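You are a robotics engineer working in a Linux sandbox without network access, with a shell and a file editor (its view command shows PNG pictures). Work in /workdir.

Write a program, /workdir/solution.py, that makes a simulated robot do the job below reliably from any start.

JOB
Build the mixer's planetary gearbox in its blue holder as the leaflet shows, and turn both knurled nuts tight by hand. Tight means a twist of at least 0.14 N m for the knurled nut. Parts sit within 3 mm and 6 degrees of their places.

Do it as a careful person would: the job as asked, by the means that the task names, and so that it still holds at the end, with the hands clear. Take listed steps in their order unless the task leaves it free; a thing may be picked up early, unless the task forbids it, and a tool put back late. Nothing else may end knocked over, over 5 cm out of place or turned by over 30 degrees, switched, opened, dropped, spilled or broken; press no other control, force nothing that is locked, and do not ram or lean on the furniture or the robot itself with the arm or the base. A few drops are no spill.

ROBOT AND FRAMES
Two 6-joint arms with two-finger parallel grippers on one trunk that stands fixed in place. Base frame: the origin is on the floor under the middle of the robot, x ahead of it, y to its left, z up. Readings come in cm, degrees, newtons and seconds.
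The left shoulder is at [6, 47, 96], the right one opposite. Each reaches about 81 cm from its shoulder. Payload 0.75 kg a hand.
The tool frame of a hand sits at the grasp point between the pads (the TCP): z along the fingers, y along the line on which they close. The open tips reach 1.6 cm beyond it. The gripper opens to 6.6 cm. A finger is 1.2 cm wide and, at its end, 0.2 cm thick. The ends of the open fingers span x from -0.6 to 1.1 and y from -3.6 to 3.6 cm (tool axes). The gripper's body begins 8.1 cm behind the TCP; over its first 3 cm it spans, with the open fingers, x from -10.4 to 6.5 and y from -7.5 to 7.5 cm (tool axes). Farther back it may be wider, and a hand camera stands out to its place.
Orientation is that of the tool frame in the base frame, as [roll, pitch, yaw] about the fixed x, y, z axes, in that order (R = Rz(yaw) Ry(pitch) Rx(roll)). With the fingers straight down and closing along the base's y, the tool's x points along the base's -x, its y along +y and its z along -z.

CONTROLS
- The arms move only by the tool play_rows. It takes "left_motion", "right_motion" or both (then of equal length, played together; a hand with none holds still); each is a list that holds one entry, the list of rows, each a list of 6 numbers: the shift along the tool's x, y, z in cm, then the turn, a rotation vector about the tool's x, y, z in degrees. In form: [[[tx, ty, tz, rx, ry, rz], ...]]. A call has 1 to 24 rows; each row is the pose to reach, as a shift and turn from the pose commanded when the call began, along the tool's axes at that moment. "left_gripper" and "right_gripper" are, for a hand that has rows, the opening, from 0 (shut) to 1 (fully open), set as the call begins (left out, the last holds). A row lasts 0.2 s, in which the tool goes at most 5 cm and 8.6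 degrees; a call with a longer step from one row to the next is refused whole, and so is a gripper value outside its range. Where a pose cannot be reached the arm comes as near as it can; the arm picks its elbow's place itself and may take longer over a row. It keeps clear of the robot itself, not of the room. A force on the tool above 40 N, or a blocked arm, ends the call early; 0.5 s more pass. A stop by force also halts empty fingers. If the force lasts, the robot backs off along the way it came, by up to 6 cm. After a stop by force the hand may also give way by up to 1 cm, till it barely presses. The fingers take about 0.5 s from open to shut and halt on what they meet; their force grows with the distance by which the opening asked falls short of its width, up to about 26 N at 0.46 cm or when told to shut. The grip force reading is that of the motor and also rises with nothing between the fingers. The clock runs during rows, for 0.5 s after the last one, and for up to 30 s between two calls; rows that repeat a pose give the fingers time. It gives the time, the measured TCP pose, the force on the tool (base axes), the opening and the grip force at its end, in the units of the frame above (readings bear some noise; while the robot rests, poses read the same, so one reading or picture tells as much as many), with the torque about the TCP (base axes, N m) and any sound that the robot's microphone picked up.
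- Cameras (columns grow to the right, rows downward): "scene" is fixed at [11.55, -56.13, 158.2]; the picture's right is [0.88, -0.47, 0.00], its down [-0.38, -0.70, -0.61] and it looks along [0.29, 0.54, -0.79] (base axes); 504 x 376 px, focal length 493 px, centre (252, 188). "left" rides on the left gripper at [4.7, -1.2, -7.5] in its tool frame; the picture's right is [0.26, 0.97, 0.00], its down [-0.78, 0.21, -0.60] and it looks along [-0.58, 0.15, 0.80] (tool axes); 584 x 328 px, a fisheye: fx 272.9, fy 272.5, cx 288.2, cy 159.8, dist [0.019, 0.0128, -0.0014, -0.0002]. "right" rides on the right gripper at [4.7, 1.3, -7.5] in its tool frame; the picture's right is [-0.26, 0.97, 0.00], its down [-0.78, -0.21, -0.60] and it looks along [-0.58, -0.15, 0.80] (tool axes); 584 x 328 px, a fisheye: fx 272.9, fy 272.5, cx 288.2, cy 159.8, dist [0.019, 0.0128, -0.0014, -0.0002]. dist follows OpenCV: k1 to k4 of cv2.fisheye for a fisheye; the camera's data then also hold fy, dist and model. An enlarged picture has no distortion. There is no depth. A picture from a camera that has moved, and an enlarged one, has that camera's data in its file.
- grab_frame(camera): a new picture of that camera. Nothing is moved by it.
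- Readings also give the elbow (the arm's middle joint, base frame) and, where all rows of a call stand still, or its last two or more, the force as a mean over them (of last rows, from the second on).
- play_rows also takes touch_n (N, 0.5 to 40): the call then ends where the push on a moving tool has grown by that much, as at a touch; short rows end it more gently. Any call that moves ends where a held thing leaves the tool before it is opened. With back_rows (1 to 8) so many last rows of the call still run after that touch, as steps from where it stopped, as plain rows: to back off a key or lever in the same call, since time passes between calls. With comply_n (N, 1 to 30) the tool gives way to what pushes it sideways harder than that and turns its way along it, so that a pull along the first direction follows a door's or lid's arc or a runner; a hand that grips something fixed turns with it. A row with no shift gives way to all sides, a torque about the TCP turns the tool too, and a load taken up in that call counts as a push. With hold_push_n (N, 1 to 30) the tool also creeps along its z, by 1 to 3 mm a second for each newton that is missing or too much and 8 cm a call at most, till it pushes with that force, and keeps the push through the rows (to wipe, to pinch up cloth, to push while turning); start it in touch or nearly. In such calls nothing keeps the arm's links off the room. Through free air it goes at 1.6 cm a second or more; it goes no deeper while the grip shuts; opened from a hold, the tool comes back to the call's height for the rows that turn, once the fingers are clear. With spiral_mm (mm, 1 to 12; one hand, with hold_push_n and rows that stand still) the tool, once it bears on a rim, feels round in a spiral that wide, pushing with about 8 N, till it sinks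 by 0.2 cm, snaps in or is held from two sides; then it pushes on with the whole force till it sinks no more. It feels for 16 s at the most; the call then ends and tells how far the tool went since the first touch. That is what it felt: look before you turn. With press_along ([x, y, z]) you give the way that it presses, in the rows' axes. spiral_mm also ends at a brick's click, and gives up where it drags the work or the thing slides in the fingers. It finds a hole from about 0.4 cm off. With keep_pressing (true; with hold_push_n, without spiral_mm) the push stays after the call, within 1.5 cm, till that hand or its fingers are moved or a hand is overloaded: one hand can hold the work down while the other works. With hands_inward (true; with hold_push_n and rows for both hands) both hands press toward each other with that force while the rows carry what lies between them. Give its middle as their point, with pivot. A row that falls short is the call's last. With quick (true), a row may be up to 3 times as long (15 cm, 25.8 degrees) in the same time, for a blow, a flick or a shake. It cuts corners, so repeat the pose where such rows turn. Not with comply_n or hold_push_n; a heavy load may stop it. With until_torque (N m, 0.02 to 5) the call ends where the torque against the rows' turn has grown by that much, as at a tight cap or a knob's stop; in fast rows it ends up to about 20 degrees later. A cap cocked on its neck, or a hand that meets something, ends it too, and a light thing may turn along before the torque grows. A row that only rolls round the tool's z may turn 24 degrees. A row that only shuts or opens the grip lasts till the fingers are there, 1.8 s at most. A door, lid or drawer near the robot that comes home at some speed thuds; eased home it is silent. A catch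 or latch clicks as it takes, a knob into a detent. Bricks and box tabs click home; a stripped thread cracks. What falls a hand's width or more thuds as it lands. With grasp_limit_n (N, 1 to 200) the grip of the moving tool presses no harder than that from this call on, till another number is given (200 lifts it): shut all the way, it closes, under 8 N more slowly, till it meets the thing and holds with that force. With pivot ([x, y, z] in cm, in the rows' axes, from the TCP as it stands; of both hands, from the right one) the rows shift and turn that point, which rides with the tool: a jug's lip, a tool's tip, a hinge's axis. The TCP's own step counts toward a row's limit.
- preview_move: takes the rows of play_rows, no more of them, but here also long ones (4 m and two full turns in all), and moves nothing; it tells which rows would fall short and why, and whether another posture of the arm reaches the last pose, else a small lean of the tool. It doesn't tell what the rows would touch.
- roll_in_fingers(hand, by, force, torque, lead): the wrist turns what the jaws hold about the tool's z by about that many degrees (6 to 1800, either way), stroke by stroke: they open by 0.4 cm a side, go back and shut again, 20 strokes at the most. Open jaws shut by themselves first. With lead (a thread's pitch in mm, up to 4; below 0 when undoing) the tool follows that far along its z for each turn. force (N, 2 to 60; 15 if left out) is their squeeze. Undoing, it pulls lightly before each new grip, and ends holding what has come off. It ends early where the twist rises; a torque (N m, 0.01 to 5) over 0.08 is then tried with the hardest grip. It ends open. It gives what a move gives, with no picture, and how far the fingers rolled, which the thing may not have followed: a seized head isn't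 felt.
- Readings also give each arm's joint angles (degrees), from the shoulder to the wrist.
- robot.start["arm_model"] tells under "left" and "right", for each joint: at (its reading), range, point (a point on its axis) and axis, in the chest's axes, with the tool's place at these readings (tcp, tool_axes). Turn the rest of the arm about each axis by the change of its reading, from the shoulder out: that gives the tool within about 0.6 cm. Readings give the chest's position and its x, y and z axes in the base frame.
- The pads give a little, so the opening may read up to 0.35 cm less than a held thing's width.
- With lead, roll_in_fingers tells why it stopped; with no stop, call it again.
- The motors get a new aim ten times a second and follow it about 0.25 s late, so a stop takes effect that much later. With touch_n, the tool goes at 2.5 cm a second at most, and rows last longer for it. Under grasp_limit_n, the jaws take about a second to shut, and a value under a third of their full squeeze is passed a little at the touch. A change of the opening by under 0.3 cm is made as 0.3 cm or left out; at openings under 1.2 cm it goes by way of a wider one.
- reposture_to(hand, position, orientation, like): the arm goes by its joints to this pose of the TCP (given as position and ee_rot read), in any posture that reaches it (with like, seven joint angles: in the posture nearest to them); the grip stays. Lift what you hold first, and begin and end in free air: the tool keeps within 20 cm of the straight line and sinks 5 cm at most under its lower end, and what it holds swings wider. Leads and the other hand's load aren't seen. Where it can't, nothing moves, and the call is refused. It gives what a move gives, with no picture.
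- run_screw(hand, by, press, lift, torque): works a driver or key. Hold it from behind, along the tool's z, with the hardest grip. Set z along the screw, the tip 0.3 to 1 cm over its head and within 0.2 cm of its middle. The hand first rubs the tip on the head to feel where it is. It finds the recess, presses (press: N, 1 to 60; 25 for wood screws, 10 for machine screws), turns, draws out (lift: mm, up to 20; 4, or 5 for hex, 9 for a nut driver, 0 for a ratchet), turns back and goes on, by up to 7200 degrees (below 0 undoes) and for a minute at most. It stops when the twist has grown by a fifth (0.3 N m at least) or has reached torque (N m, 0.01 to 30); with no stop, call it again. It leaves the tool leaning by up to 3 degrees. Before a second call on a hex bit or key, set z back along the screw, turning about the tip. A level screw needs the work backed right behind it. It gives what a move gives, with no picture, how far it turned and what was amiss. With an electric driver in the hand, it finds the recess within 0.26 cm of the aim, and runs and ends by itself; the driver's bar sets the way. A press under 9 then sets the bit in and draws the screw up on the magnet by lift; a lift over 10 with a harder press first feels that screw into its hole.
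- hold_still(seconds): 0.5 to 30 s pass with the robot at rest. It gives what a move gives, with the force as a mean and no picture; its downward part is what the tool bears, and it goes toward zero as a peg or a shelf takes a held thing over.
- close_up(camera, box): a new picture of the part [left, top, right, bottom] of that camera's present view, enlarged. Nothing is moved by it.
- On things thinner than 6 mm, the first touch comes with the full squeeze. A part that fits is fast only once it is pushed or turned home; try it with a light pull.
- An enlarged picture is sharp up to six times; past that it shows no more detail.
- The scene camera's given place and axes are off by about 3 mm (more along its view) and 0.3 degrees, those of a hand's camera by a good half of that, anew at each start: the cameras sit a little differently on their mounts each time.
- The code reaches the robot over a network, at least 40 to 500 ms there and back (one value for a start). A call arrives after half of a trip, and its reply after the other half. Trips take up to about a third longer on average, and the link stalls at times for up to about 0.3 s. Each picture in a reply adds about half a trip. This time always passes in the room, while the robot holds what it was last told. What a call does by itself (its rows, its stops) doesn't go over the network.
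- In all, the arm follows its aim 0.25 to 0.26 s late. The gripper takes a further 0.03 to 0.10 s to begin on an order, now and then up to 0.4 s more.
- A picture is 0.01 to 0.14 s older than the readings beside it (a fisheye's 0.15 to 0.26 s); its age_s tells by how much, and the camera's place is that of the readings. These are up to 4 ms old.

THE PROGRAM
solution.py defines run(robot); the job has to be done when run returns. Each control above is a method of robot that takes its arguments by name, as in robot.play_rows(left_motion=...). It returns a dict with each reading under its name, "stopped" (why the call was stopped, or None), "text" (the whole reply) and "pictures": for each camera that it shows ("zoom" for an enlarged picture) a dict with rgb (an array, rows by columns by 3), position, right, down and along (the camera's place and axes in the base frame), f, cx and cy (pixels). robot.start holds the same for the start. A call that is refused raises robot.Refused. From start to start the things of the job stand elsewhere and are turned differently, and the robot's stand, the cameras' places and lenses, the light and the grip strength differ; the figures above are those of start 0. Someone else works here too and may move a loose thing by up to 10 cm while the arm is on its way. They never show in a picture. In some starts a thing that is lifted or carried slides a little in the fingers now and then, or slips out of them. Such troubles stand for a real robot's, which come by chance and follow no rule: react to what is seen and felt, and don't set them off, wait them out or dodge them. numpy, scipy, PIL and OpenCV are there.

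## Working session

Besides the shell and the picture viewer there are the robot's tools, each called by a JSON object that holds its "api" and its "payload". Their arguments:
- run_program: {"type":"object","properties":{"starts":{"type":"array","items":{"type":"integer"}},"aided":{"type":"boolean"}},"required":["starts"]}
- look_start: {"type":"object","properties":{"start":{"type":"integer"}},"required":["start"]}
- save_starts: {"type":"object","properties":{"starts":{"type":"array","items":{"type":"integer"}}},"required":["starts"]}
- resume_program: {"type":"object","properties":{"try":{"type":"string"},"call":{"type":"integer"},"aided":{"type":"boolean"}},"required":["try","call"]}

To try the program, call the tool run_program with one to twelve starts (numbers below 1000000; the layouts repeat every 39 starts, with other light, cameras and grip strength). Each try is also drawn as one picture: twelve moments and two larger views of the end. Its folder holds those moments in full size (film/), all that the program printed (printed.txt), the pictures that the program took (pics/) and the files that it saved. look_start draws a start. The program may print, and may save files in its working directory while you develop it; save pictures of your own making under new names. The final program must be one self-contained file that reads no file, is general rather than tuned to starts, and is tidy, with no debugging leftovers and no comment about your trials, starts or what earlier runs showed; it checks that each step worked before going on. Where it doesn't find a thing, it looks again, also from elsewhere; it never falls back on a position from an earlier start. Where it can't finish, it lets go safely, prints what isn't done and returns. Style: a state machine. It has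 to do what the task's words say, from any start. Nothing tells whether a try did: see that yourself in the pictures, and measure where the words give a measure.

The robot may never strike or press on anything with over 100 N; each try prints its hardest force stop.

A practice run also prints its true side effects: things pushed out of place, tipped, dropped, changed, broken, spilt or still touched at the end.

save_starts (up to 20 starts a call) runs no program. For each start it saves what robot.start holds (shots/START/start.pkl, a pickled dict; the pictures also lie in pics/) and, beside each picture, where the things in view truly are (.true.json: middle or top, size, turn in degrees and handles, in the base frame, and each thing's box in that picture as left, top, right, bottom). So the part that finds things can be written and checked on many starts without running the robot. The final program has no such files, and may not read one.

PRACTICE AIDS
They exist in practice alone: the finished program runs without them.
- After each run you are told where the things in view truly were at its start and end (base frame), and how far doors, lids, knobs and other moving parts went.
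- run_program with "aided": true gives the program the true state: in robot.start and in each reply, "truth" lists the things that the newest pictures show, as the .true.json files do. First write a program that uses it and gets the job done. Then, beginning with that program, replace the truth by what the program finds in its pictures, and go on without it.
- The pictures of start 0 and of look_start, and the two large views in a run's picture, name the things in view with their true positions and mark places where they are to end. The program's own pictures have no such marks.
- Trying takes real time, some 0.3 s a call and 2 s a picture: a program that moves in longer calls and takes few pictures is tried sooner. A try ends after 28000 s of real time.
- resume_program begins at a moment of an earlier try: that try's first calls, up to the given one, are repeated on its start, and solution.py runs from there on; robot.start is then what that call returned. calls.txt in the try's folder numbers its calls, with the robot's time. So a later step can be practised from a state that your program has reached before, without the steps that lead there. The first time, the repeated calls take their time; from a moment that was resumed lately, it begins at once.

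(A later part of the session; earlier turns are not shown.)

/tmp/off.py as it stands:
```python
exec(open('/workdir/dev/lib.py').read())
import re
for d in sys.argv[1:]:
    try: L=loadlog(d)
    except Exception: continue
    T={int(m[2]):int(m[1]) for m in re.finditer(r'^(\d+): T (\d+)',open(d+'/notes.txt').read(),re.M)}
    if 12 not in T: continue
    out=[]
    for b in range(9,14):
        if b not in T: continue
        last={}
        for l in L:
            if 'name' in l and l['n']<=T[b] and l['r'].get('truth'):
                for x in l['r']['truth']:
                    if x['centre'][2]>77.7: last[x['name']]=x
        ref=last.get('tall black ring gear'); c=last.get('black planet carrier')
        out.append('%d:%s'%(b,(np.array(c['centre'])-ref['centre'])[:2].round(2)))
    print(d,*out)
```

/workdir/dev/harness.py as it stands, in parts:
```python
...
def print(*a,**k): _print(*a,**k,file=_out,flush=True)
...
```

{"api": "run_program", "payload": {"starts": [122,129,46,84,87,172,119,88], "aided": true}}

```text
start 122: the program ran to its end; ended at 1668 s after 895 calls; force stops 0; side effects: none; picture: runs/056_start122/film.png
truly, at the start (base frame, cm): gearbox housing middle [31.9, 18.1, 77.8], turned 27.0 degrees; large ball bearing middle [36.6, 3.5, 74.4], turned 107.0 degrees; output carrier middle [45.5, -3.8, 77.6], turned 40.0 degrees; black planet carrier middle [49.4, -19.1, 77.3], turned -92.0 degrees; motor pinion middle [30.6, -12.4, 75.9], turned 76.0 degrees; steel planet gear middle [39.2, -16.5, 74.6], turned -114.0 degrees; steel planet gear middle [33.9, -22.1, 74.6], turned 5.0 degrees; steel planet gear middle [26.8, -17.9, 74.6], turned 8.0 degrees; steel planet gear middle [28.6, -24.3, 74.6],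 turned 60.0 degrees; bronze planet gear middle [32.0, 1.3, 74.5], turned 12.0 degrees; bronze planet gear middle [39.4, -11.2, 74.5], turned -102.0 degrees; bronze planet gear middle [34.5, -15.7, 74.5], turned -39.0 degrees; tall black ring gear middle [36.1, 31.6, 75.0], turned -62.0 degrees; short bronze ring gear middle [46.2, 14.8, 74.7], turned 83.0 degrees; gearbox end cover middle [55.7, 27.5, 74.8], turned -5.0 degrees; small ball bearing middle [29.9, -31.9, 74.4], turned -80.0 degrees
truly, at the end (base frame, cm): gearbox housing middle [45.1, 0.6, 80.2], turned 88.0 degrees; large ball bearing middle [36.6, 3.5, 74.4], turned 107.0 degrees; output carrier middle [40.4, -32.7, 77.0], turned -140.0 degrees; black planet carrier middle [49.4, -19.1, 77.3], turned -92.0 degrees; motor pinion middle [30.6, -12.4, 75.9], turned 76.0 degrees; steel planet gear middle [39.2, -16.5, 74.6], turned -114.0 degrees; steel planet gear middle [33.9, -22.1, 74.6], turned 5.0 degrees; steel planet gear middle [26.8, -17.9, 74.6], turned 8.0 degrees; steel planet gear middle [28.6, -24.3, 74.6], turned 60.0 degrees; bronze planet gear middle [32.0, 1.3, 74.5], turned 12.0 degrees; bronze planet gear middle [39.4, -11.2, 74.5], turned -102.0 degrees; bronze planet gear middle [34.5, -15.7, 74.5], turned -39.0 degrees; tall black ring gear middle [45.1, 0.5, 80.0], turned 87.0 degrees; short bronze ring gear middle [45.1, 0.5, 81.7], turned 87.0 degrees; gearbox end cover middle [45.1, 0.6, 83.2], turned -93.0 degrees; small ball bearing middle [29.9, -31.9, 74.4], turned -80.0 degrees
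built 6 []
real 2718 s, cpu 107 s, calls 895

start 129: the program ran to its end; ended at 1497 s after 795 calls; force stops 0; side effects: none; picture: runs/056_start129/film.png
truly, at the start (base frame, cm): gearbox housing middle [36.1, 11.7, 77.8], turned -115.0 degrees; large ball bearing middle [28.0, 12.4, 74.4], turned 34.0 degrees; output carrier middle [39.9, -27.6, 77.0], turned -53.0 degrees; black planet carrier middle [49.6, -18.8, 77.3], turned -90.0 degrees; motor pinion middle [33.8, -17.7, 75.9], turned -142.0 degrees; steel planet gear middle [37.4, -21.0, 74.6], turned -165.0 degrees; steel planet gear middle [28.1, -10.2, 74.6], turned 73.0 degrees; steel planet gear middle [30.4, -21.4, 74.6], turned -84.0 degrees; steel planet gear middle [32.3, -30.0, 74.6], turned -70.0 degrees; bronze planet gear middle [43.6, -10.1, 74.5], turned -159.0 degrees; bronze planet gear middle [38.5, -10.3, 74.5], turned -142.0 degrees; bronze planet gear middle [33.0, -9.7, 74.5], turned -96.0 degrees; tall black ring gear middle [32.0, 25.7, 75.0], turned 40.0 degrees; short bronze ring gear middle [54.6, 24.2, 74.7], turned 8.0 degrees; gearbox end cover middle [45.7, 33.8, 74.8], turned -93.0 degrees; small ball bearing middle [34.7, -0.1, 74.4], turned 29.0 degrees
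truly, at the end (base frame, cm): gearbox housing middle [45.1, 0.5, 80.2], turned 88.0 degrees; large ball bearing middle [28.0, 12.4, 74.4], turned 34.0 degrees; output carrier middle [39.9, -27.6, 77.0], turned -53.0 degrees; black planet carrier middle [49.6, -18.8, 77.3], turned -90.0 degrees; motor pinion middle [33.8, -17.7, 75.9], turned -142.0 degrees; steel planet gear middle [37.4, -21.0, 74.6], turned -165.0 degrees; steel planet gear middle [28.1, -10.2, 74.6], turned 73.0 degrees; steel planet gear middle [30.4, -21.4, 74.6], turned -84.0 degrees; steel planet gear middle [32.3, -30.0, 74.6], turned -70.0 degrees; bronze planet gear middle [43.6, -10.1, 74.5], turned -159.0 degrees; bronze planet gear middle [38.5, -10.3, 74.5], turned -142.0 degrees; bronze planet gear middle [33.0, -9.7, 74.5], turned -96.0 degrees; tall black ring gear middle [45.1, 0.5, 80.0], turned -93.0 degrees; short bronze ring gear middle [45.1, 0.5, 81.7], turned -93.0 degrees; gearbox end cover middle [45.1, 0.5, 83.2], turned 87.0 degrees; small ball bearing middle [34.7, -0.1, 74.4], turned 29.0 degrees
built 6 []
real 2512 s, cpu 95 s, calls 795

start 46: the program ran to its end; ended at 1642 s after 881 calls; force stops 0; side effects: none; picture: runs/056_start46/film.png
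truly, at the start (base frame, cm): gearbox housing middle [43.9, 15.0, 77.8], turned 10.0 degrees; large ball bearing middle [53.7, 10.7, 74.4], turned -61.0 degrees; output carrier middle [41.1, 6.2, 77.0], turned -39.0 degrees; black planet carrier middle [56.3, -18.3, 77.3], turned -90.0 degrees; motor pinion middle [43.8, -13.3, 75.9], turned -168.0 degrees; steel planet gear middle [35.9, -10.2, 74.6], turned 97.0 degrees; steel planet gear middle [36.1, -20.0, 74.6], turned -72.0 degrees; steel planet gear middle [32.0, -14.9, 74.6], turned -32.0 degrees; steel planet gear middle [50.0, -31.9, 74.6], turned -121.0 degrees; bronze planet gear middle [41.2, -5.8, 74.5], turned -23.0 degrees; bronze planet gear middle [39.8, -1.6, 74.5], turned -66.0 degrees; bronze planet gear middle [45.0, -9.1, 74.5], turned 65.0 degrees; tall black ring gear middle [37.6, 28.7, 75.0], turned -27.0 degrees; short bronze ring gear middle [46.8, 28.1, 74.7], turned -91.0 degrees; gearbox end cover middle [56.4, 28.2, 74.8], turned 127.0 degrees; small ball bearing middle [41.0, -26.1, 74.4], turned -2.0 degrees
truly, at the end (base frame, cm): gearbox housing middle [50.1, 0.6, 80.2], turned 88.0 degrees; large ball bearing middle [53.7, 10.7, 74.4], turned -61.0 degrees; output carrier middle [41.1, 6.2, 77.0], turned -39.0 degrees; black planet carrier middle [56.3, -18.3, 77.3], turned -90.0 degrees; motor pinion middle [43.8, -13.3, 75.9], turned -168.0 degrees; steel planet gear middle [35.9, -10.2, 74.6], turned 97.0 degrees; steel planet gear middle [36.1, -20.0, 74.6], turned -72.0 degrees; steel planet gear middle [32.0, -14.9, 74.6], turned -32.0 degrees; steel planet gear middle [50.0, -31.9, 74.6], turned -121.0 degrees; bronze planet gear middle [41.2, -5.8, 74.5],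 turned -23.0 degrees; bronze planet gear middle [39.8, -1.6, 74.5], turned -66.0 degrees; bronze planet gear middle [45.0, -9.1, 74.5], turned 65.0 degrees; tall black ring gear middle [50.1, 0.6, 80.0], turned 87.0 degrees; short bronze ring gear middle [50.1, 0.5, 81.7], turned 87.0 degrees; gearbox end cover middle [50.1, 0.6, 83.2], turned 87.0 degrees; small ball bearing middle [41.0, -26.1, 74.4], turned -2.0 degrees
built 6 []
real 2669 s, cpu 170 s, calls 881

start 84: the program ran to its end; ended at 2636 s after 962 calls; force stops 0; side effects: none; picture: runs/056_start84/film.png
truly, at the start (base frame, cm): gearbox housing middle [35.3, 2.5, 77.8], turned 173.0 degrees; large ball bearing middle [32.3, -9.3, 74.4], turned -29.0 degrees; output carrier middle [43.6, -7.6, 77.0], turned 1.0 degrees; black planet carrier middle [55.6, -30.2, 77.3], turned -89.0 degrees; motor pinion middle [56.7, -43.8, 75.9], turned 21.0 degrees; steel planet gear middle [34.7, -20.8, 74.6], turned -101.0 degrees; steel planet gear middle [44.8, -31.1, 74.6], turned -170.0 degrees; steel planet gear middle [39.7, -32.8, 74.6], turned 42.0 degrees; steel planet gear middle [48.3, -39.1, 74.6], turned -18.0 degrees; bronze planet gear middle [42.8, -14.3, 74.5], turned -93.0 degrees; bronze planet gear middle [39.0, -19.5, 74.5], turned -54.0 degrees; bronze planet gear middle [41.0, -27.4, 74.5], turned -80.0 degrees; tall black ring gear middle [37.2, 14.5, 75.0], turned -161.0 degrees; short bronze ring gear middle [48.2, 4.0, 74.7], turned 9.0 degrees; gearbox end cover middle [48.6, 14.8, 74.8], turned -139.0 degrees; small ball bearing middle [34.0, -15.2, 74.4], turned -89.0 degrees
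truly, at the end (base frame, cm): gearbox housing middle [50.1, -9.5, 80.2], turned 88.0 degrees; large ball bearing middle [32.3, -9.3, 74.4], turned -29.0 degrees; output carrier middle [41.9, -7.9, 75.6], turned -26.0 degrees; black planet carrier middle [55.6, -30.2, 77.3], turned -89.0 degrees; motor pinion middle [56.7, -43.8, 75.9], turned 21.0 degrees; steel planet gear middle [34.7, -20.8, 74.6], turned -101.0 degrees; steel planet gear middle [44.8, -31.1, 74.6], turned -170.0 degrees; steel planet gear middle [39.7, -32.8, 74.6], turned 42.0 degrees; steel planet gear middle [48.3, -39.1, 74.6], turned -18.0 degrees; bronze planet gear middle [42.8, -14.3, 74.5], turned -93.0 degrees; bronze planet gear middle [39.0, -19.5, 74.5], turned -54.0 degrees; bronze planet gear middle [41.0, -27.4, 74.5], turned -80.0 degrees; tall black ring gear middle [50.1, -9.5, 80.0], turned -92.0 degrees; short bronze ring gear middle [50.1, -9.4, 81.7], turned 88.0 degrees; gearbox end cover middle [50.1, -9.4, 83.2], turned 88.0 degrees; small ball bearing middle [34.0, -15.2, 74.4], turned -89.0 degrees
built 5 []
real 4159 s, cpu 1165 s, calls 962

start 87: the program ran to its end; ended at 1595 s after 891 calls; force stops 0; side effects: none; picture: runs/056_start87/film.png
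truly, at the start (base frame, cm): gearbox housing middle [43.2, 12.4, 77.8], turned 120.0 degrees; large ball bearing middle [33.4, 7.0, 74.4], turned -142.0 degrees; output carrier middle [36.5, -28.6, 77.0], turned -58.0 degrees; black planet carrier middle [50.1, -19.1, 77.3], turned -92.0 degrees; motor pinion middle [56.2, -30.3, 75.9], turned 37.0 degrees; steel planet gear middle [34.8, -0.2, 74.6], turned -61.0 degrees; steel planet gear middle [27.1, -16.0, 74.6], turned 157.0 degrees; steel planet gear middle [33.8, -20.7, 74.6], turned 169.0 degrees; steel planet gear middle [28.4, -25.2, 74.6], turned -20.0 degrees; bronze planet gear middle [36.1, -5.4, 74.5], turned -71.0 degrees; bronze planet gear middle [28.5, -2.6, 74.5], turned -112.0 degrees; bronze planet gear middle [36.3, -13.7, 74.5], turned -92.0 degrees; tall black ring gear middle [35.1, 22.2, 75.0], turned -3.0 degrees; short bronze ring gear middle [46.2, 30.3, 74.7], turned 7.0 degrees; gearbox end cover middle [62.9, 29.4, 74.8], turned -17.0 degrees; small ball bearing middle [30.9, -9.2, 74.4], turned -40.0 degrees
truly, at the end (base frame, cm): gearbox housing middle [45.1, 0.5, 80.2], turned -92.0 degrees; large ball bearing middle [33.4, 7.0, 74.4], turned -142.0 degrees; output carrier middle [36.5, -28.6, 77.0], turned -58.0 degrees; black planet carrier middle [50.1, -19.1, 77.3], turned -92.0 degrees; motor pinion middle [56.2, -30.3, 75.9], turned 37.0 degrees; steel planet gear middle [34.8, -0.2, 74.6], turned -61.0 degrees; steel planet gear middle [27.1, -16.0, 74.6], turned 157.0 degrees; steel planet gear middle [33.8, -20.7, 74.6], turned 169.0 degrees; steel planet gear middle [28.4, -25.2, 74.6], turned -20.0 degrees; bronze planet gear middle [36.1, -5.4, 74.5],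 turned -71.0 degrees; bronze planet gear middle [28.5, -2.6, 74.5], turned -112.0 degrees; bronze planet gear middle [36.3, -13.7, 74.5], turned -92.0 degrees; tall black ring gear middle [45.1, 0.5, 80.0], turned 88.0 degrees; short bronze ring gear middle [45.1, 0.5, 81.7], turned -92.0 degrees; gearbox end cover middle [45.1, 0.5, 83.2], turned -92.0 degrees; small ball bearing middle [30.9, -9.2, 74.4], turned -40.0 degrees
built 6 []
real 2640 s, cpu 155 s, calls 891

start 172: the program ran to its end; ended at 1640 s after 853 calls; force stops 0; side effects: none; picture: runs/056_start172/film.png
truly, at the start (base frame, cm): gearbox housing middle [32.8, 11.4, 77.8], turned 93.0 degrees; large ball bearing middle [46.9, 18.1, 74.4], turned 46.0 degrees; output carrier middle [50.1, 8.2, 77.0], turned 142.0 degrees; black planet carrier middle [49.2, -15.7, 77.3], turned -88.0 degrees; motor pinion middle [52.9, 2.0, 75.9], turned 157.0 degrees; steel planet gear middle [39.6, -16.6, 74.6], turned -47.0 degrees; steel planet gear middle [31.7, 4.2, 74.6], turned -106.0 degrees; steel planet gear middle [28.8, -12.7, 74.6], turned -69.0 degrees; steel planet gear middle [36.9, -30.2, 74.6], turned 58.0 degrees; bronze planet gear middle [40.0, 12.9, 74.5], turned 20.0 degrees; bronze planet gear middle [36.4, -1.2, 74.5], turned -4.0 degrees; bronze planet gear middle [38.6, -9.4, 74.5], turned -95.0 degrees; tall black ring gear middle [30.3, 33.8, 75.0], turned -94.0 degrees; short bronze ring gear middle [40.7, 30.4, 74.7], turned -19.0 degrees; gearbox end cover middle [61.7, 34.2, 74.8], turned -2.0 degrees; small ball bearing middle [57.8, -19.3, 74.4], turned -88.0 degrees
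truly, at the end (base frame, cm): gearbox housing middle [45.1, 5.5, 80.2], turned 92.0 degrees; large ball bearing middle [46.9, 18.1, 74.4], turned 46.0 degrees; output carrier middle [33.6, 22.9, 77.0], turned 62.0 degrees; black planet carrier middle [49.2, -15.7, 77.3], turned -88.0 degrees; motor pinion middle [52.9, 2.0, 75.9], turned 157.0 degrees; steel planet gear middle [39.6, -16.6, 74.6], turned -47.0 degrees; steel planet gear middle [31.7, 4.2, 74.6], turned -106.0 degrees; steel planet gear middle [28.8, -12.7, 74.6], turned -69.0 degrees; steel planet gear middle [36.9, -30.2, 74.6], turned 58.0 degrees; bronze planet gear middle [40.0, 12.9, 74.5], turned 20.0 degrees; bronze planet gear middle [36.4, -1.2, 74.5], turned -4.0 degrees; bronze planet gear middle [38.6, -9.4, 74.5], turned -95.0 degrees; tall black ring gear middle [45.1, 5.5, 80.0], turned 91.0 degrees; short bronze ring gear middle [45.1, 5.5, 81.7], turned 91.0 degrees; gearbox end cover middle [45.1, 5.5, 83.2], turned 91.0 degrees; small ball bearing middle [57.8, -19.3, 74.4], turned -88.0 degrees
built 6 []
real 2694 s, cpu 129 s, calls 853

start 119: the program ran to its end; ended at 1656 s after 906 calls; force stops 0; side effects: none; picture: runs/056_start119/film.png
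truly, at the start (base frame, cm): gearbox housing middle [33.2, 3.2, 77.8], turned -26.0 degrees; large ball bearing middle [29.2, 11.4, 74.4], turned -5.0 degrees; output carrier middle [40.3, -39.1, 77.0], turned -105.0 degrees; black planet carrier middle [50.7, -20.8, 77.3], turned -91.0 degrees; motor pinion middle [32.6, -14.4, 75.9], turned 102.0 degrees; steel planet gear middle [29.4, -12.3, 74.6], turned 110.0 degrees; steel planet gear middle [32.7, -17.9, 74.6], turned 177.0 degrees; steel planet gear middle [33.7, -29.1, 74.6], turned -140.0 degrees; steel planet gear middle [45.1, -30.5, 74.6], turned 0.0 degrees; bronze planet gear middle [38.4, -4.5, 74.5], turned -172.0 degrees; bronze planet gear middle [31.8, -6.4, 74.5], turned 99.0 degrees; bronze planet gear middle [44.9, -18.7, 74.5], turned 14.0 degrees; tall black ring gear middle [35.6, 29.0, 75.0], turned -100.0 degrees; short bronze ring gear middle [38.1, 16.5, 74.7], turned -124.0 degrees; gearbox end cover middle [59.2, 29.8, 74.8], turned -164.0 degrees; small ball bearing middle [61.1, -27.5, 74.4], turned 13.0 degrees
truly, at the end (base frame, cm): gearbox housing middle [45.1, 0.6, 80.2], turned 88.0 degrees; large ball bearing middle [29.2, 11.4, 74.4], turned -5.0 degrees; output carrier middle [40.3, -39.1, 77.0], turned -105.0 degrees; black planet carrier middle [50.7, -20.8, 77.3], turned -91.0 degrees; motor pinion middle [32.6, -14.4, 75.9], turned 102.0 degrees; steel planet gear middle [29.4, -12.3, 74.6], turned 110.0 degrees; steel planet gear middle [32.7, -17.9, 74.6], turned 177.0 degrees; steel planet gear middle [33.7, -29.1, 74.6], turned -140.0 degrees; steel planet gear middle [45.1, -30.5, 74.6], turned 0.0 degrees; bronze planet gear middle [38.4, -4.5, 74.5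], turned -172.0 degrees; bronze planet gear middle [31.8, -6.4, 74.5], turned 99.0 degrees; bronze planet gear middle [44.9, -18.7, 74.5], turned 14.0 degrees; tall black ring gear middle [45.1, 0.5, 80.0], turned 88.0 degrees; short bronze ring gear middle [45.1, 0.5, 81.7], turned 88.0 degrees; gearbox end cover middle [45.1, 0.6, 83.2], turned -92.0 degrees; small ball bearing middle [61.1, -27.5, 74.4], turned 13.0 degrees
built 6 []
real 2661 s, cpu 112 s, calls 906

start 88: the program ran to its end; ended at 1862 s after 1107 calls; force stops 0; side effects: none; picture: runs/056_start88/film.png
truly, at the start (base frame, cm): gearbox housing middle [39.7, 8.2, 77.8], turned -90.0 degrees; large ball bearing middle [40.6, -2.3, 74.4], turned 86.0 degrees; output carrier middle [55.5, 10.6, 77.0], turned 0.0 degrees; black planet carrier middle [60.5, -21.9, 77.3], turned -87.0 degrees; motor pinion middle [44.3, -6.1, 75.9], turned -168.0 degrees; steel planet gear middle [40.1, -11.5, 74.6], turned 136.0 degrees; steel planet gear middle [38.5, -16.7, 74.6], turned 98.0 degrees; steel planet gear middle [40.4, -31.5, 74.6], turned -113.0 degrees; steel planet gear middle [43.5, -38.2, 74.6], turned 154.0 degrees; bronze planet gear middle [48.4, -9.2, 74.5], turned -159.0 degrees; bronze planet gear middle [53.8, -19.2, 74.5], turned -86.0 degrees; bronze planet gear middle [55.1, -26.2, 74.5], turned -93.0 degrees; tall black ring gear middle [41.5, 21.1, 75.0], turned 33.0 degrees; short bronze ring gear middle [52.2, 23.8, 74.7], turned -74.0 degrees; gearbox end cover middle [69.8, 23.6, 74.8], turned -119.0 degrees; small ball bearing middle [45.3, -15.9, 74.4], turned 37.0 degrees
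truly, at the end (base frame, cm): gearbox housing middle [55.1, -4.5, 80.2], turned -92.0 degrees; large ball bearing middle [40.6, -2.3, 74.4], turned 86.0 degrees; output carrier middle [55.5, 10.6, 77.0], turned 0.0 degrees; black planet carrier middle [60.5, -21.9, 77.3], turned -87.0 degrees; motor pinion middle [44.3, -6.1, 75.9], turned -168.0 degrees; steel planet gear middle [40.1, -11.5, 74.6], turned 136.0 degrees; steel planet gear middle [38.5, -16.7, 74.6], turned 98.0 degrees; steel planet gear middle [40.4, -31.5, 74.6], turned -113.0 degrees; steel planet gear middle [43.5, -38.2, 74.6], turned 154.0 degrees; bronze planet gear middle [48.4, -9.2, 74.5], turned -159.0 degrees; bronze planet gear middle [53.8, -19.2, 74.5], turned -86.0 degrees; bronze planet gear middle [55.1, -26.2, 74.5], turned -93.0 degrees; tall black ring gear middle [55.1, -4.5, 80.0], turned -92.0 degrees; short bronze ring gear middle [55.1, -4.5, 81.7], turned -93.0 degrees; gearbox end cover middle [55.1, -4.5, 83.2], turned -93.0 degrees; small ball bearing middle [45.3, -15.9, 74.4], turned 37.0 degrees
built 6 []
real 3188 s, cpu 163 s, calls 1107
```

```bash
cd /workdir; for d in runs/056*; do echo "## $d"; grep RES $d/notes.txt | cut -c5-200; done; cat /tmp/e2.sh; sh /tmp/e2.sh runs/056_start84 | cut -c1-170 | head -60
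```

```text
## runs/056_start119
nut 4 None 2040
idle left -5 120 F 0.0 -0.01 -0.00
f6 left -5 120 F 7.5 0.03@nan
f15 left -5 120 F 12.6 0.00@nan
plain left -5 120 F 27.2 0.01@nan 0.06@nan 0.12@nan 0.13@nan 0.12@nan 0.15@nan 0.13@nan
slow left -5 120 F 26.8 0.09@nan 0.11@nan 0.13@nan
dx-.4 left -5 120 F 27.5 0.15 0.17 0.17@nan
depth.1 left -5 120 F 26.7 0.14 0.14 0.16@nan
idle left -5 120 F 0.1 -0.02
nut 5 None 2040
idle right -10 280 F 0.0 -0.03 0.00
f6 right -10 280 F 6.7 0.00@nan
f15 right -10 280 F 12.8 -0.02@nan
plain right -10 280 F 26.5 0.01@nan 0.03@nan 0.14@nan 0.19@nan 0.22@nan 0.23@nan 0.17@nan
slow right -10 280 F 26.7 0.22@nan 0.12@nan 0.12@nan
dx-.4 right -10 280 F 26.8 0.19 0.15 0.16@nan
depth.1 right -10 280 F 26.6 0.11 0.11 0.12@nan
idle right -10 280 F 0.1 -0.02
## runs/056_start122
nut 4 None 2040
idle right -5 280 F 0.0 -0.04 0.00
f6 right -5 280 F 5.7 -0.03@nan
f15 right -5 280 F 15.8 -0.02@nan
plain right -5 280 F 26.0 -0.01@nan 0.05@nan 0.08@nan 0.11@nan 0.17@nan 0.13@nan 0.15@nan
slow right -5 280 F 26.4 0.16@nan 0.16@nan 0.17@nan
dx-.4 right -5 280 F 26.3 0.20 0.14 0.22@nan
depth.1 right -5 280 F 26.1 0.17 0.14 0.09@nan
idle right -5 280 F 0.1 -0.01
nut 5 None 2040
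idle left -5 110 F 0.0 0.01 -0.05
f6 left -5 110 F 6.3 0.06@nan
f15 left -5 110 F 14.9 -0.00@nan
plain left -5 110 F 26.6 0.04@nan 0.09@nan 0.18@nan 0.16@nan 0.16@nan 0.17@nan 0.10@nan
slow left -5 110 F 26.3 0.13@nan 0.12@nan 0.08@nan
dx-.4 left -5 110 F 25.6 0.11 0.13 0.12@nan
depth.1 left -5 110 F 26.2 0.14 0.15 0.12@nan
idle left -5 110 F 0.0 0.03
## runs/056_start129
nut 4 None 2040
idle right -10 280 F 0.0 -0.01 -0.04
f6 right -10 280 F 8.3 -0.01@nan
f15 right -10 280 F 12.8 -0.00@nan
plain right -10 280 F 32.8 0.06@nan 0.02@nan 0.07@nan 0.12@nan 0.10@nan 0.10@nan 0.10@nan
slow right -10 280 F 33.2 0.07@nan 0.08@nan 0.12@nan
dx-.4 right -10 280 F 33.2 0.04 0.12 0.17@nan
depth.1 right -10 280 F 32.9 0.09 0.07 0.10@nan
idle right -10 280 F 0.0 0.01
nut 5 None 2040
idle left -5 110 F 0.1 0.02 0.06
f6 left -5 110 F 5.8 0.01@nan
f15 left -5 110 F 16.2 0.03@nan
plain left -5 110 F 32.3 0.03@nan 0.07@nan 0.11@nan 0.24@nan 0.19@nan 0.23@nan 0.19@nan
slow left -5 110 F 33.1 0.20@nan 0.14@nan 0.17@nan
dx-.4 left -5 110 F 33.6 0.17 0.09 0.15@nan
depth.1 left -5 110 F 33.1 0.12 0.12 0.13@nan
idle left -5 110 F 0.0 -0.01
## runs/056_start172
nut 4 None 2040
idle left -10 110 F 0.1 0.02 -0.02
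f6 left -10 110 F 8.3 0.06@nan
f15 left -10 110 F 13.4 -0.01@nan
plain left -10 110 F 28.5 0.03@nan 0.05@nan 0.10@nan 0.15@nan 0.12@nan 0.13@nan 0.20@nan
slow left -10 110 F 28.6 0.12@nan 0.11@nan 0.19@nan
dx-.4 left -10 110 F 28.9 0.19 0.17 0.16@nan
depth.1 left -10 110 F 29.3 0.23 0.19 0.17@nan
idle left -10 110 F 0.1 -0.01
nut 5 None 2040
idle left 0 80 F 0.0 -0.01 0.03
f6 left 0 80 F 4.7 0.02@nan
f15 left 0 80 F 12.8 0.03@nan
plain left 0 80 F 28.5 0.05@nan 0.06@nan 0.16@nan 0.23@nan 0.19@nan 0.16@nan 0.21@nan
slow left 0 80 F 28.1 0.20@nan 0.14@nan 0.14@nan
dx-.4 left 0 80 F 0 stopped in row 10 (left hand): the held thing left the tool; the commanded pose is now the measured one
depth.1 left 0 80 F 0 the arm is far from its place
idle left 0 80 F 0 the arm is far from its place
## runs/056_start46
nut 4 None 2090
idle right -15 270 F 0.1 -0.02 0.00
f6 right -15 270 F 5.9 0.03@nan
f15 right -15 270 F 12.6 -0.05@nan
plain right -15 270 F 21.1 0.03@nan 0.15@nan 0.10@nan 0.04@nan 0.09@nan 0.08@nan 0.10@nan
slow right -15 270 F 21.3 0.06@nan 0.09@nan 0.07@nan
dx-.4 right -15 270 F 20.9 0.04 0.05 0.06@nan
depth.1 right -15 270 F 21.0 0.08 0.12 0.13@nan
idle right -15 270 F 0.1 0.02
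nut 5 None 2090
idle left -15 120 F 0.2 0.01 -0.03
f6 left -15 120 F 4.5 -0.03@nan
f15 left -15 120 F 11.5 0.02@nan
plain left -15 120 F 20.9 0.13@nan 0.07@nan 0.15@nan 0.12@nan 0.13@nan 0.16@nan 0.16@nan
slow left -15 120 F 21.4 0.11@nan 0.09@nan 0.15@nan
dx-.4 left -15 120 F 21.3 0.11 0.11 0.10@nan
depth.1 left -15 120 F 20.6 0.11 0.13 0.10@nan
idle left -15 120 F 0.2 -0.04
## runs/056_start84
nut 4 None 2040
idle right 0 270 F 0.0 -0.01 -0.01
f6 right 0 270 F 7.0 0.00@nan
f15 right 0 270 F 14.7 0.06@nan
plain right 0 270 F 25.2 -0.03@nan 0.03@nan 0.09@nan 0.16@nan 0.14@nan 0.12@nan 0.18@nan
slow right 0 270 F 25.2 0.13@nan 0.17@nan 0.12@nan
dx-.4 right 0 270 F 24.4 0.14 0.09 0.12@nan
depth.1 right 0 270 F 24.7 0.10 0.13 0.14@nan
idle right 0 270 F 0.1 -0.00
## runs/056_start87
nut 4 None 2040
idle left -5 120 F 0.1 0.02 0.04
f6 left -5 120 F 8.0 0.05@nan
f15 left -5 120 F 14.1 -0.01@nan
plain left -5 120 F 30.7 0.03@nan 0.06@nan 0.13@nan 0.13@nan 0.19@nan 0.20@nan 0.18@nan
slow left -5 120 F 30.8 0.23@nan 0.24@nan 0.21@nan
dx-.4 left -5 120 F 30.8 0.18 0.21 0.17@nan
depth.1 left -5 120 F 30.5 0.18 0.19 0.21@nan
idle left -5 120 F 0.0 0.03
nut 5 None 2040
idle right -5 280 F 0.0 -0.02 0.02
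f6 right -5 280 F 7.1 0.00@nan
f15 right -5 280 F 14.4 0.02@nan
plain right -5 280 F 30.9 0.04@nan 0.08@nan 0.06@nan 0.19@nan 0.18@nan 0.18@nan 0.14@nan
slow right -5 280 F 30.9 0.15@nan 0.14@nan 0.12@nan
dx-.4 right -5 280 F 30.8 0.07 0.15 0.06@nan
depth.1 right -5 280 F 30.7 0.09 0.13 0.12@nan
idle right -5 280 F 0.1 -0.01
## runs/056_start88
nut 4 None 2100
idle right -25 270 F 0.0 -0.06 -0.04
f6 right -25 270 F 7.2 -0.01@nan
f15 right -25 270 F 12.7 0.05@nan
plain right -25 270 F 32.7 0.07@nan 0.10@nan 0.15@nan 0.16@nan 0.21@nan 0.17@nan 0.14@nan
slow right -25 270 F 32.6 0.17@nan 0.13@nan 0.13@nan
dx-.4 right -25 270 F 33.2 0.13 0.09 0.10@nan
depth.1 right -25 270 F 33.2 0.06 0.10 0.09@nan
idle right -25 270 F 0.0 -0.03
nut 5 None 2100
idle right 30 60 F 0.1 0.01 0.01
f6 right 30 60 F 8.4 -0.01@nan
f15 right 30 60 F 12.3 -0.03@nan
plain right 30 60 F 33.2 0.05@nan 0.04@nan 0.02@nan 0.12@nan 0.10@nan 0.11@nan 0.12@nan
slow right 30 60 F 32.8 0.10@nan 0.09@nan 0.10@nan
dx-.4 right 30 60 F 33.3 -0.00 0.04 0.05@nan
depth.1 right 30 60 F 32.8 0.10 0.14 0.12@nan
idle right 30 60 F 0.1 -0.01
#!/bin/sh
# troubles of a run
grep -a "^[a-z_]*: \|ASIDE\|BAD\|tight\|caught\|Not done\|not to be\|STOCK" $1/notes.txt | grep -av "head pan" | cut -c1-${2:-170}
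89: STOCK [('black planet carrier', [56.1, -30.1, 76.0], 0)] 19 []
89: == output carrier right -10 110 0 0.26 ASIDE [44.05 -7.67 77.  ] 0.00
pick: stopped in row 8 (right hand): the held thing left the tool; the commanded pose is now the measured one
639: caught 0.15 [-0.33  0.06  1.52 10.68 19.75 -7.05]
check: the knurled nut does not sit in its place
choose: there is no way to bring the knurled nut to its place
choose: there is no way to bring the knurled nut to its place
choose: there is no way to bring the knurled nut to its place
The knurled nut is not to be found.
Not done: knurled nut
```

```bash
cd /workdir; cat dev/lib.py; python3 - <<'E'
import pickle
L=pickle.load(open('runs/056_start129/log.pkl','rb'))
ms=[i for i,l in enumerate(L) if 'total' in l]
for i in ms[:3]:
    c=[l for l in L[:i] if l.get('name')=='close_up'][-1]
    print(c['n'],[t['name'] for t in c['r'].get('truth',[])])
print([ [l for l in L[:i] if l.get('name')=='close_up'][-1]['n'] for i in ms])
E
ls runs/056_start129/pics | tail -5; grep -an "" runs/056_start84/notes.txt | sed -n '/RES idle right 0 270 F 0.1 -0.00/,$p' | grep -av "head pan" | cut -c1-220 | head -60
```

```text
import sys,glob,pickle,json,os; sys.path.insert(0,'/workdir'); sys.path.insert(0,'/workdir/dev')
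from off import *
for _f in sorted(glob.glob('/workdir/src/*.py')): exec(compile(open(_f).read(),_f,'exec'))
def draw(view,bodies,others=(),z=1.0,col=(255,0,0),im=None,gamma=.8):
    if im is None:
        im=cv2.resize((255*(view.rgb/255.)**gamma).astype(np.uint8),None,fx=z,fy=z,interpolation=cv2.INTER_CUBIC)
    _,px,_=view.edges(bodies,others)
    for u in (px+.5)*z-.5: cv2.circle(im,tuple(np.round(u*16).astype(int)),12,col,-1,cv2.LINE_AA,4)
    return im
def shapefit(build,par,free,obs,prior,rounds=4,verbose=True):
    """obs: list of [view, frame]; fits the free parameters of build(par) and each frame"""
    par=dict(par)
    for it in range(rounds):
        sh=build(par); n=len(free); A=np.eye(n)*4; b=np.zeros(n); ms=[]
        sp=sh.spacing
        for o in obs:
            v,T=o
            f=fit([v],[(sh,T)],T[:3,3],prior,reach=.15 if it<2 else .08); o[1]=T=f.motion@T; ms.append(f.match)
            eye=carry(inverse(T),v.eye); L,_=sh.edges(eye); pts,px,nr=v.edges([(sh,T)])
            if len(pts)<10: continue
            from scipy.spatial import cKDTree
            idx=cKDTree(carry(T,L)).query(pts)[1]
            Jp=np.zeros((len(pts),n))
            for k,name in enumerate(free):
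                for e in (1e-4,-1e-4):
                    L2,_=build({**par,name:par[name]+e}).edges(eye)
                    if len(L2)==len(L): Jp[:,k]=((v.project(carry(T,L2[idx]))-px)*nr).sum(1)/e; break
            Jc=np.einsum('nk,nkj->nj',nr,pixel_rates(v,pts,T[:3,3]))
            w=int(max(3,(.1 if it<rounds-3 else .04)*v.scale(T[:3,3])))
            pl,cl=v.steps_across(px,nr,w); lk=cl*np.exp(-.5*(pl/(w/2.5))**2); lk/=lk.sum(1,keepdims=True)+.2
            W=lk.sum(1); r=(lk*pl).sum(1)
            C=(Jc.T*W)@Jc+np.linalg.inv(prior)*4; B=(Jp.T*W)@Jc
            A+=(Jp.T*W)@Jp-B@np.linalg.solve(C,B.T); b+=Jp.T@r-B@np.linalg.solve(C,Jc.T@r)
        dp=np.linalg.solve(A,b)
        for k,name in enumerate(free): par[name]+=dp[k]
    if verbose: print(' '.join(f'{k}={par[k]:.3f}' for k in free),'match %.2f'%np.mean(ms))
    return par
def loadpic(d,n):
    calls=[int(l.split()[0]) for l in open(d+'/calls.txt') if 'close_up' in l or 'grab_frame' in l]
    fs=sorted([f for f in glob.glob(f'{d}/pics/*.png') if not os.path.basename(f).startswith('000')],key=lambda f:int(os.path.basename(f).split('_')[0]))
    f=fs[calls.index(n)-len(calls)]; c=json.load(open(f[:-4]+'.json')); c={k:(np.array(v) if isinstance(v,list) else v) for k,v in c.items()}
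    c['rgb']=cv2.imread(f)[...,::-1].copy(); return c
def logged_views(d,name,least=.5):
    """last fit of each picture whose only body is this kind: [view, frame]"""
    out={}
    for l in loadlog(d):
        if 'fit' in l and [b[0] for b in l['bodies']]==[name] and l['match']>least: out[l['fit']]=l
    obs=[]
    for n,l in out.items():
        v=View(loadpic(d,n),l['frame']); v.n=n
        g=lambda s:fingers(s) if isinstance(s,float) else (globals()[s].shape if isinstance(globals()[s],Kind) else globals()[s])
        v.blockers=[(g(s),f,gr) for s,f,gr in l['others'] if s is not None]
        obs.append([v,l['motion']@l['bodies'][0][1]])
    return obs
def radial(v,T,z,r0,r1,at=(0,0),least=4,a=np.arange(0,360,4.)):
    r=np.arange(r0,r1,.008)
    P=carry(T,(heading(a)[:,None]*r[None,:,None]+[*at,z]).reshape(-1,3)); px=v.project(P).reshape(len(a),len(r),2)
    S=v.sample(px); g=length(np.diff(S,axis=1)); ok=v.sees(P).reshape(len(a),len(r))[:,1:]
    g=(g*ok).sum(0)/(ok.sum(0)+1e-9); rr=r[1:]-.004
    pk=[i for i in range(1,len(g)-1) if g[i]>g[i-1] and g[i]>=g[i+1] and g[i]>least]
    return ' '.join('%.3f(%d)'%(rr[i]+.004*(g[i-1]-g[i+1])/(g[i-1]-2*g[i]+g[i+1]),g[i]) for i in pk)
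def survey_data(d):
    H,S=pickle.load(open(d+'/S.pkl','rb'))
    for s in S:
        v=s['view']=View(loadpic(d,s['n']),s['frame'])
        if s['tool'] is not None: v.blockers.append((fingers(6.6),s['tool'],.06))
    return H,S
_h=open('/workdir/dev/harness.py').read(); exec(_h[_h.index('KINDS_BY='):_h.index('def show_truth')])
def zooms(runs):
    out=[]
    for d in runs:
        H,S=survey_data(d); 
        allt={(x['name'],tuple(x['centre'])):x for s in S for x in s['truth'] if x['name'] in KINDS_BY}
        for s in S:
            if s['tag']!='zoom': continue
            v=s['view']; x=min(allt.values(),key=lambda x:length(v.project(np.array(x['centre']))-v.size/2))
            out.append((d,H,v,x,list(allt.values())))
    return out

def load_state(d,n):
    import io,types
    class U(pickle.Unpickler):
        def find_class(s,m,name): return globals()[name] if name in globals() and isinstance(globals()[name],type) and m not in('numpy',) and not m.startswith('numpy') else super().find_class(m,name)
        def persistent_load(s,p):
            if p[0]=='robot': return None
            if p[0]=='g': return globals()[p[1]]
            if p[0]=='e': return globals()[p[1]][p[2]]
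            return View({**p[2],'rgb':np.zeros((328,584,3) if p[2].get('model')=='fisheye' else (376,504,3),np.uint8)},None,p[2].get('bench'))
    return upgrade(U(open('%s/state_%04d.pkl'%(d,n),'rb')).load()[1])
exec(_h[_h.index('def upgrade'):_h.index('RESUME=None')])
def zoom_at(d,n,L=None):
    L=L or loadlog(d); l=[l for l in L if l.get('view')==n][-1]; v=View(loadpic(d,n),l['frame'],l['meta']['bench'])
    f=[l for l in L if l.get('fit')==n]
    if f: v.blockers=[(fingers(s),fr,g) for s,fr,g in f[0]['others'] if isinstance(s,float)]
    return v
def note(*a): print(*[('%.2f'%x if isinstance(x,(float,np.floating)) else x) for x in a])
np.set_printoptions(precision=2, suppress=True, linewidth=220)
439 ['gearbox housing', 'large ball bearing', 'output carrier', 'black planet carrier', 'motor pinion', 'steel planet gear', 'steel planet gear', 'steel planet gear', 'steel planet gear', 'bronze planet gear', 'bronze planet gear', 'bronze planet gear', 'tall black ring gear', 'short bronze ring gear', 'gearbox end cover', 'small ball bearing']
444 ['gearbox housing', 'large ball bearing', 'output carrier', 'black planet carrier', 'motor pinion', 'steel planet gear', 'steel planet gear', 'steel planet gear', 'steel planet gear', 'bronze planet gear', 'bronze planet gear', 'bronze planet gear', 'tall black ring gear', 'short bronze ring gear', 'gearbox end cover', 'small ball bearing']
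451 ['gearbox housing', 'large ball bearing', 'output carrier', 'black planet carrier', 'motor pinion', 'steel planet gear', 'steel planet gear', 'steel planet gear', 'steel planet gear', 'bronze planet gear', 'bronze planet gear', 'bronze planet gear', 'tall black ring gear', 'short bronze ring gear', 'gearbox end cover', 'small ball bearing']
[439, 444, 451, 456, 461, 466, 471, 476, 481, 488, 493, 498, 513, 528, 695, 700, 707, 712, 717, 722, 727, 732, 737, 744, 749, 754, 769, 788]
814_zoom.png
829_zoom.json
829_zoom.png
848_zoom.json
848_zoom.png
270:RES idle right 0 270 F 0.1 -0.00
271:590: T 5 1718
272:590: == knurled nut right -15 220 190 0.30  [ 50.72 -22.06  74.95] 0.00
273:592: locate knurled nut 0.81 [-0.12 -0.02 -0.13 -0.02  0.34 12.12]
274:595: locate knurled nut 0.81 [-0.03  0.   -0.09  0.03  0.1  -0.06]
275:601: opening 1.88 [-0.17 -0.08 -0.16 -0.23 -0.1   0.03]
276:604: grip 0.65 [-0.07 -0.04 -0.03 -0.08 -0.01 -0.39]
277:608: gearbox 0.64 557 [ 0.12  0.02  0.   -0.23 -0.23 -0.11]
278:608: turned housing 167.03 [-0.    0.    0.   -0.    0.   -0.24]
279:608: grip 0.57 [-0.01  0.   -0.03 -0.04  0.01  0.07]
280:608: seen [-0.13  0.02 -2.34  0.18  0.32 -0.07] over entry 1.62
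281:612: gearbox 0.62 531 [-0.02  0.03  0.03 -0.25  0.1   0.19]
282:612: turned housing 149.61 [-0.   -0.    0.   -0.    0.    0.01]
283:612: grip 0.59 [-0.01  0.   -0.02 -0.04 -0.03 -0.03]
284:612: seen [-0.16 -0.05 -1.27  0.57  0.2  -0.1 ] over entry 0.55
285:623: down 0.55/0.17/0 0.27/0.04/-2 0.20/0.05/1 0.05/0.04/1 -0.02/0.07/2 -0.14/0.08/2 -0.14/0.08/2 -0.15/0.11/5 -0.14/0.13/7 -0.14/0.03/2 -0.15/0.02/3 -0.15/0.03/4 left 0.07
286:625: gearbox 0.65 550 [-0.02  0.01 -0.04 -0.05  0.06  0.08]
287:625: turned housing 155.11 [-0.   -0.    0.   -0.    0.   -0.02]
288:625: grip 0.58 [-0.   -0.   -0.02 -0.06 -0.01 -0.04]
289:625: seen [-0.17 -0.13 -0.62  1.53 -0.06  0.43] over entry -0.10
290:626: !! play_rows ['heard: thud']
291:630: gearbox 0.69 675 [ 0.02 -0.09 -0.02  0.33 -0.09 -0.17]
292:630: turned housing 224.30 [-0.   -0.   -0.   -0.    0.    0.03]
293:630: placed 0.30 [ 0.26 -0.   -0.89  0.02  0.09 -2.15]
294:634: gearbox 0.70 638 [ 0.13  0.1  -0.05 -0.12 -0.14 -0.07]
295:634: turned housing 188.82 [ 0.   -0.    0.   -0.   -0.    0.25]
296:634: placed 0.31 [ 0.17 -0.18 -0.36  0.03  0.1   1.63]
297:637: gearbox 0.56 577 [ 0.05 -0.18 -0.02 -0.57  0.17 -0.3 ]
298:637: turned housing 156.74 [-0.    0.   -0.   -0.   -0.   -0.55]
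299:637: placed 0.06 [ 0.08  0.18 -0.32 -0.17  0.15  6.78]
300:639: gearbox 0.69 1148 [-0.09 -0.12 -0.02 -0.05  0.28 -0.17]
301:639: turned housing 394.38 [ 0.   -0.   -0.   -0.   -0.    0.22]
302:639: placed 0.13 [-0.09 -0.35 -1.   -0.06  0.31  4.31]
303:639: caught 0.15 [-0.33  0.06  1.52 10.68 19.75 -7.05]
304:check: the knurled nut does not sit in its place
305:639: lacking ['knurled nut']
306:642:   ident 7.2 steel planet:0/0.25/0.00 black planet carrier:0/0.17/0.00 motor pinion:0/0.14/0.00
307:642:   ident 2.0 steel planet:0/0.72/0.00 bronze planet:0/0.66/0.00 knurled nut:68/0.32/0.00
308:643:   ident 4.7 steel planet:0/0.25/0.00 output carrier:0/0.15/0.00 end cover:0/0.14/0.00
309:643:   ident 2.4 bronze planet:0/0.78/0.77 steel planet:0/0.77/0.00 knurled nut:0/0.35/0.00
310:643:   ident 2.1 bronze planet:0/0.76/0.00 steel planet:0/0.66/0.00 knurled nut:62/0.45/0.00
311:643:   ident 2.1 steel planet:0/0.25/0.00 motor pinion:0/0.13/0.00
312:644:   ident 2.7 knurled nut:93/0.56/0.17 knurled nut:179/0.81/0.00 knurled nut:179/0.81/0.00
313:644:   ident 0.9 motor pinion:0/0.34/0.00
314:644:   ident 0.9 motor pinion:0/0.27/0.00
315:645:   ident 0.9 motor pinion:0/0.32/0.00
316:645:   ident 1.0 motor pinion:1/0.46/0.00
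317:646:   ident 0.9 motor pinion:0/0.31/0.00
318:choose: there is no way to bring the knurled nut to its place
319:650: lacking ['knurled nut']
320:653:   ident 7.2 steel planet:0/0.25/0.00 motor pinion:0/0.15/0.00 output carrier:0/0.14/0.00
321:653:   ident 2.1 steel planet:0/0.71/0.00 bronze planet:0/0.65/0.00 knurled nut:0/0.38/0.00
322:654:   ident 4.8 end cover:0/0.14/0.00 steel planet:0/0.13/0.00 black planet carrier:0/0.13/0.00
323:654:   ident 2.4 bronze planet:0/0.79/0.78 steel planet:0/0.77/0.00 knurled nut:0/0.35/0.00
324:654:   ident 2.2 bronze planet:0/0.75/0.00 steel planet:0/0.68/0.00 knurled nut:61/0.42/0.00
325:654:   ident 2.1 steel planet:0/0.24/0.00 motor pinion:0/0.11/0.00
326:655:   ident 2.6 knurled nut:96/0.58/0.00 knurled nut:178/0.57/0.00 knurled nut:178/0.57/0.00
327:655:   ident 0.9 motor pinion:0/0.33/0.00
328:655:   ident 0.9 motor pinion:0/0.28/0.00
329:656:   ident 0.9 motor pinion:0/0.34/0.00
```

```bash
cd /workdir; cat /tmp/w2.py; python3 /tmp/w2.py runs/056_start129 451 456 461 466 471 476; cp v/a.png v/b.png; python3 /tmp/w2.py runs/056_start84 612 625 630 634 644 655
```

```text
exec(open('/workdir/dev/lib.py').read())
d=sys.argv[1]; L={l['view']:l for l in loadlog(d) if 'view' in l}
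ims=[]
for n in map(int,sys.argv[2:]):
    v=View(loadpic(d,n),None,L[n]['meta']['bench'])
    im=v.rgb.copy(); m=np.zeros_like(im); m[v.colours['green']]=(0,160,0); m[v.colours['bronze']]=(200,150,0); m[v.colours['red']]=(255,0,0); m[v.colours['blue']]=(0,0,255)
    im=cv2.resize(np.hstack([im,m]),(640,320),interpolation=cv2.INTER_AREA); cv2.putText(im,str(n),(5,20),0,.7,(255,0,255),2); ims.append(im)
ims+=[ims[0]*0]*(len(ims)%2)
cv2.imwrite('v/a.png',np.vstack([np.hstack(ims[i:i+2]) for i in range(0,len(ims),2)])[...,::-1])
```

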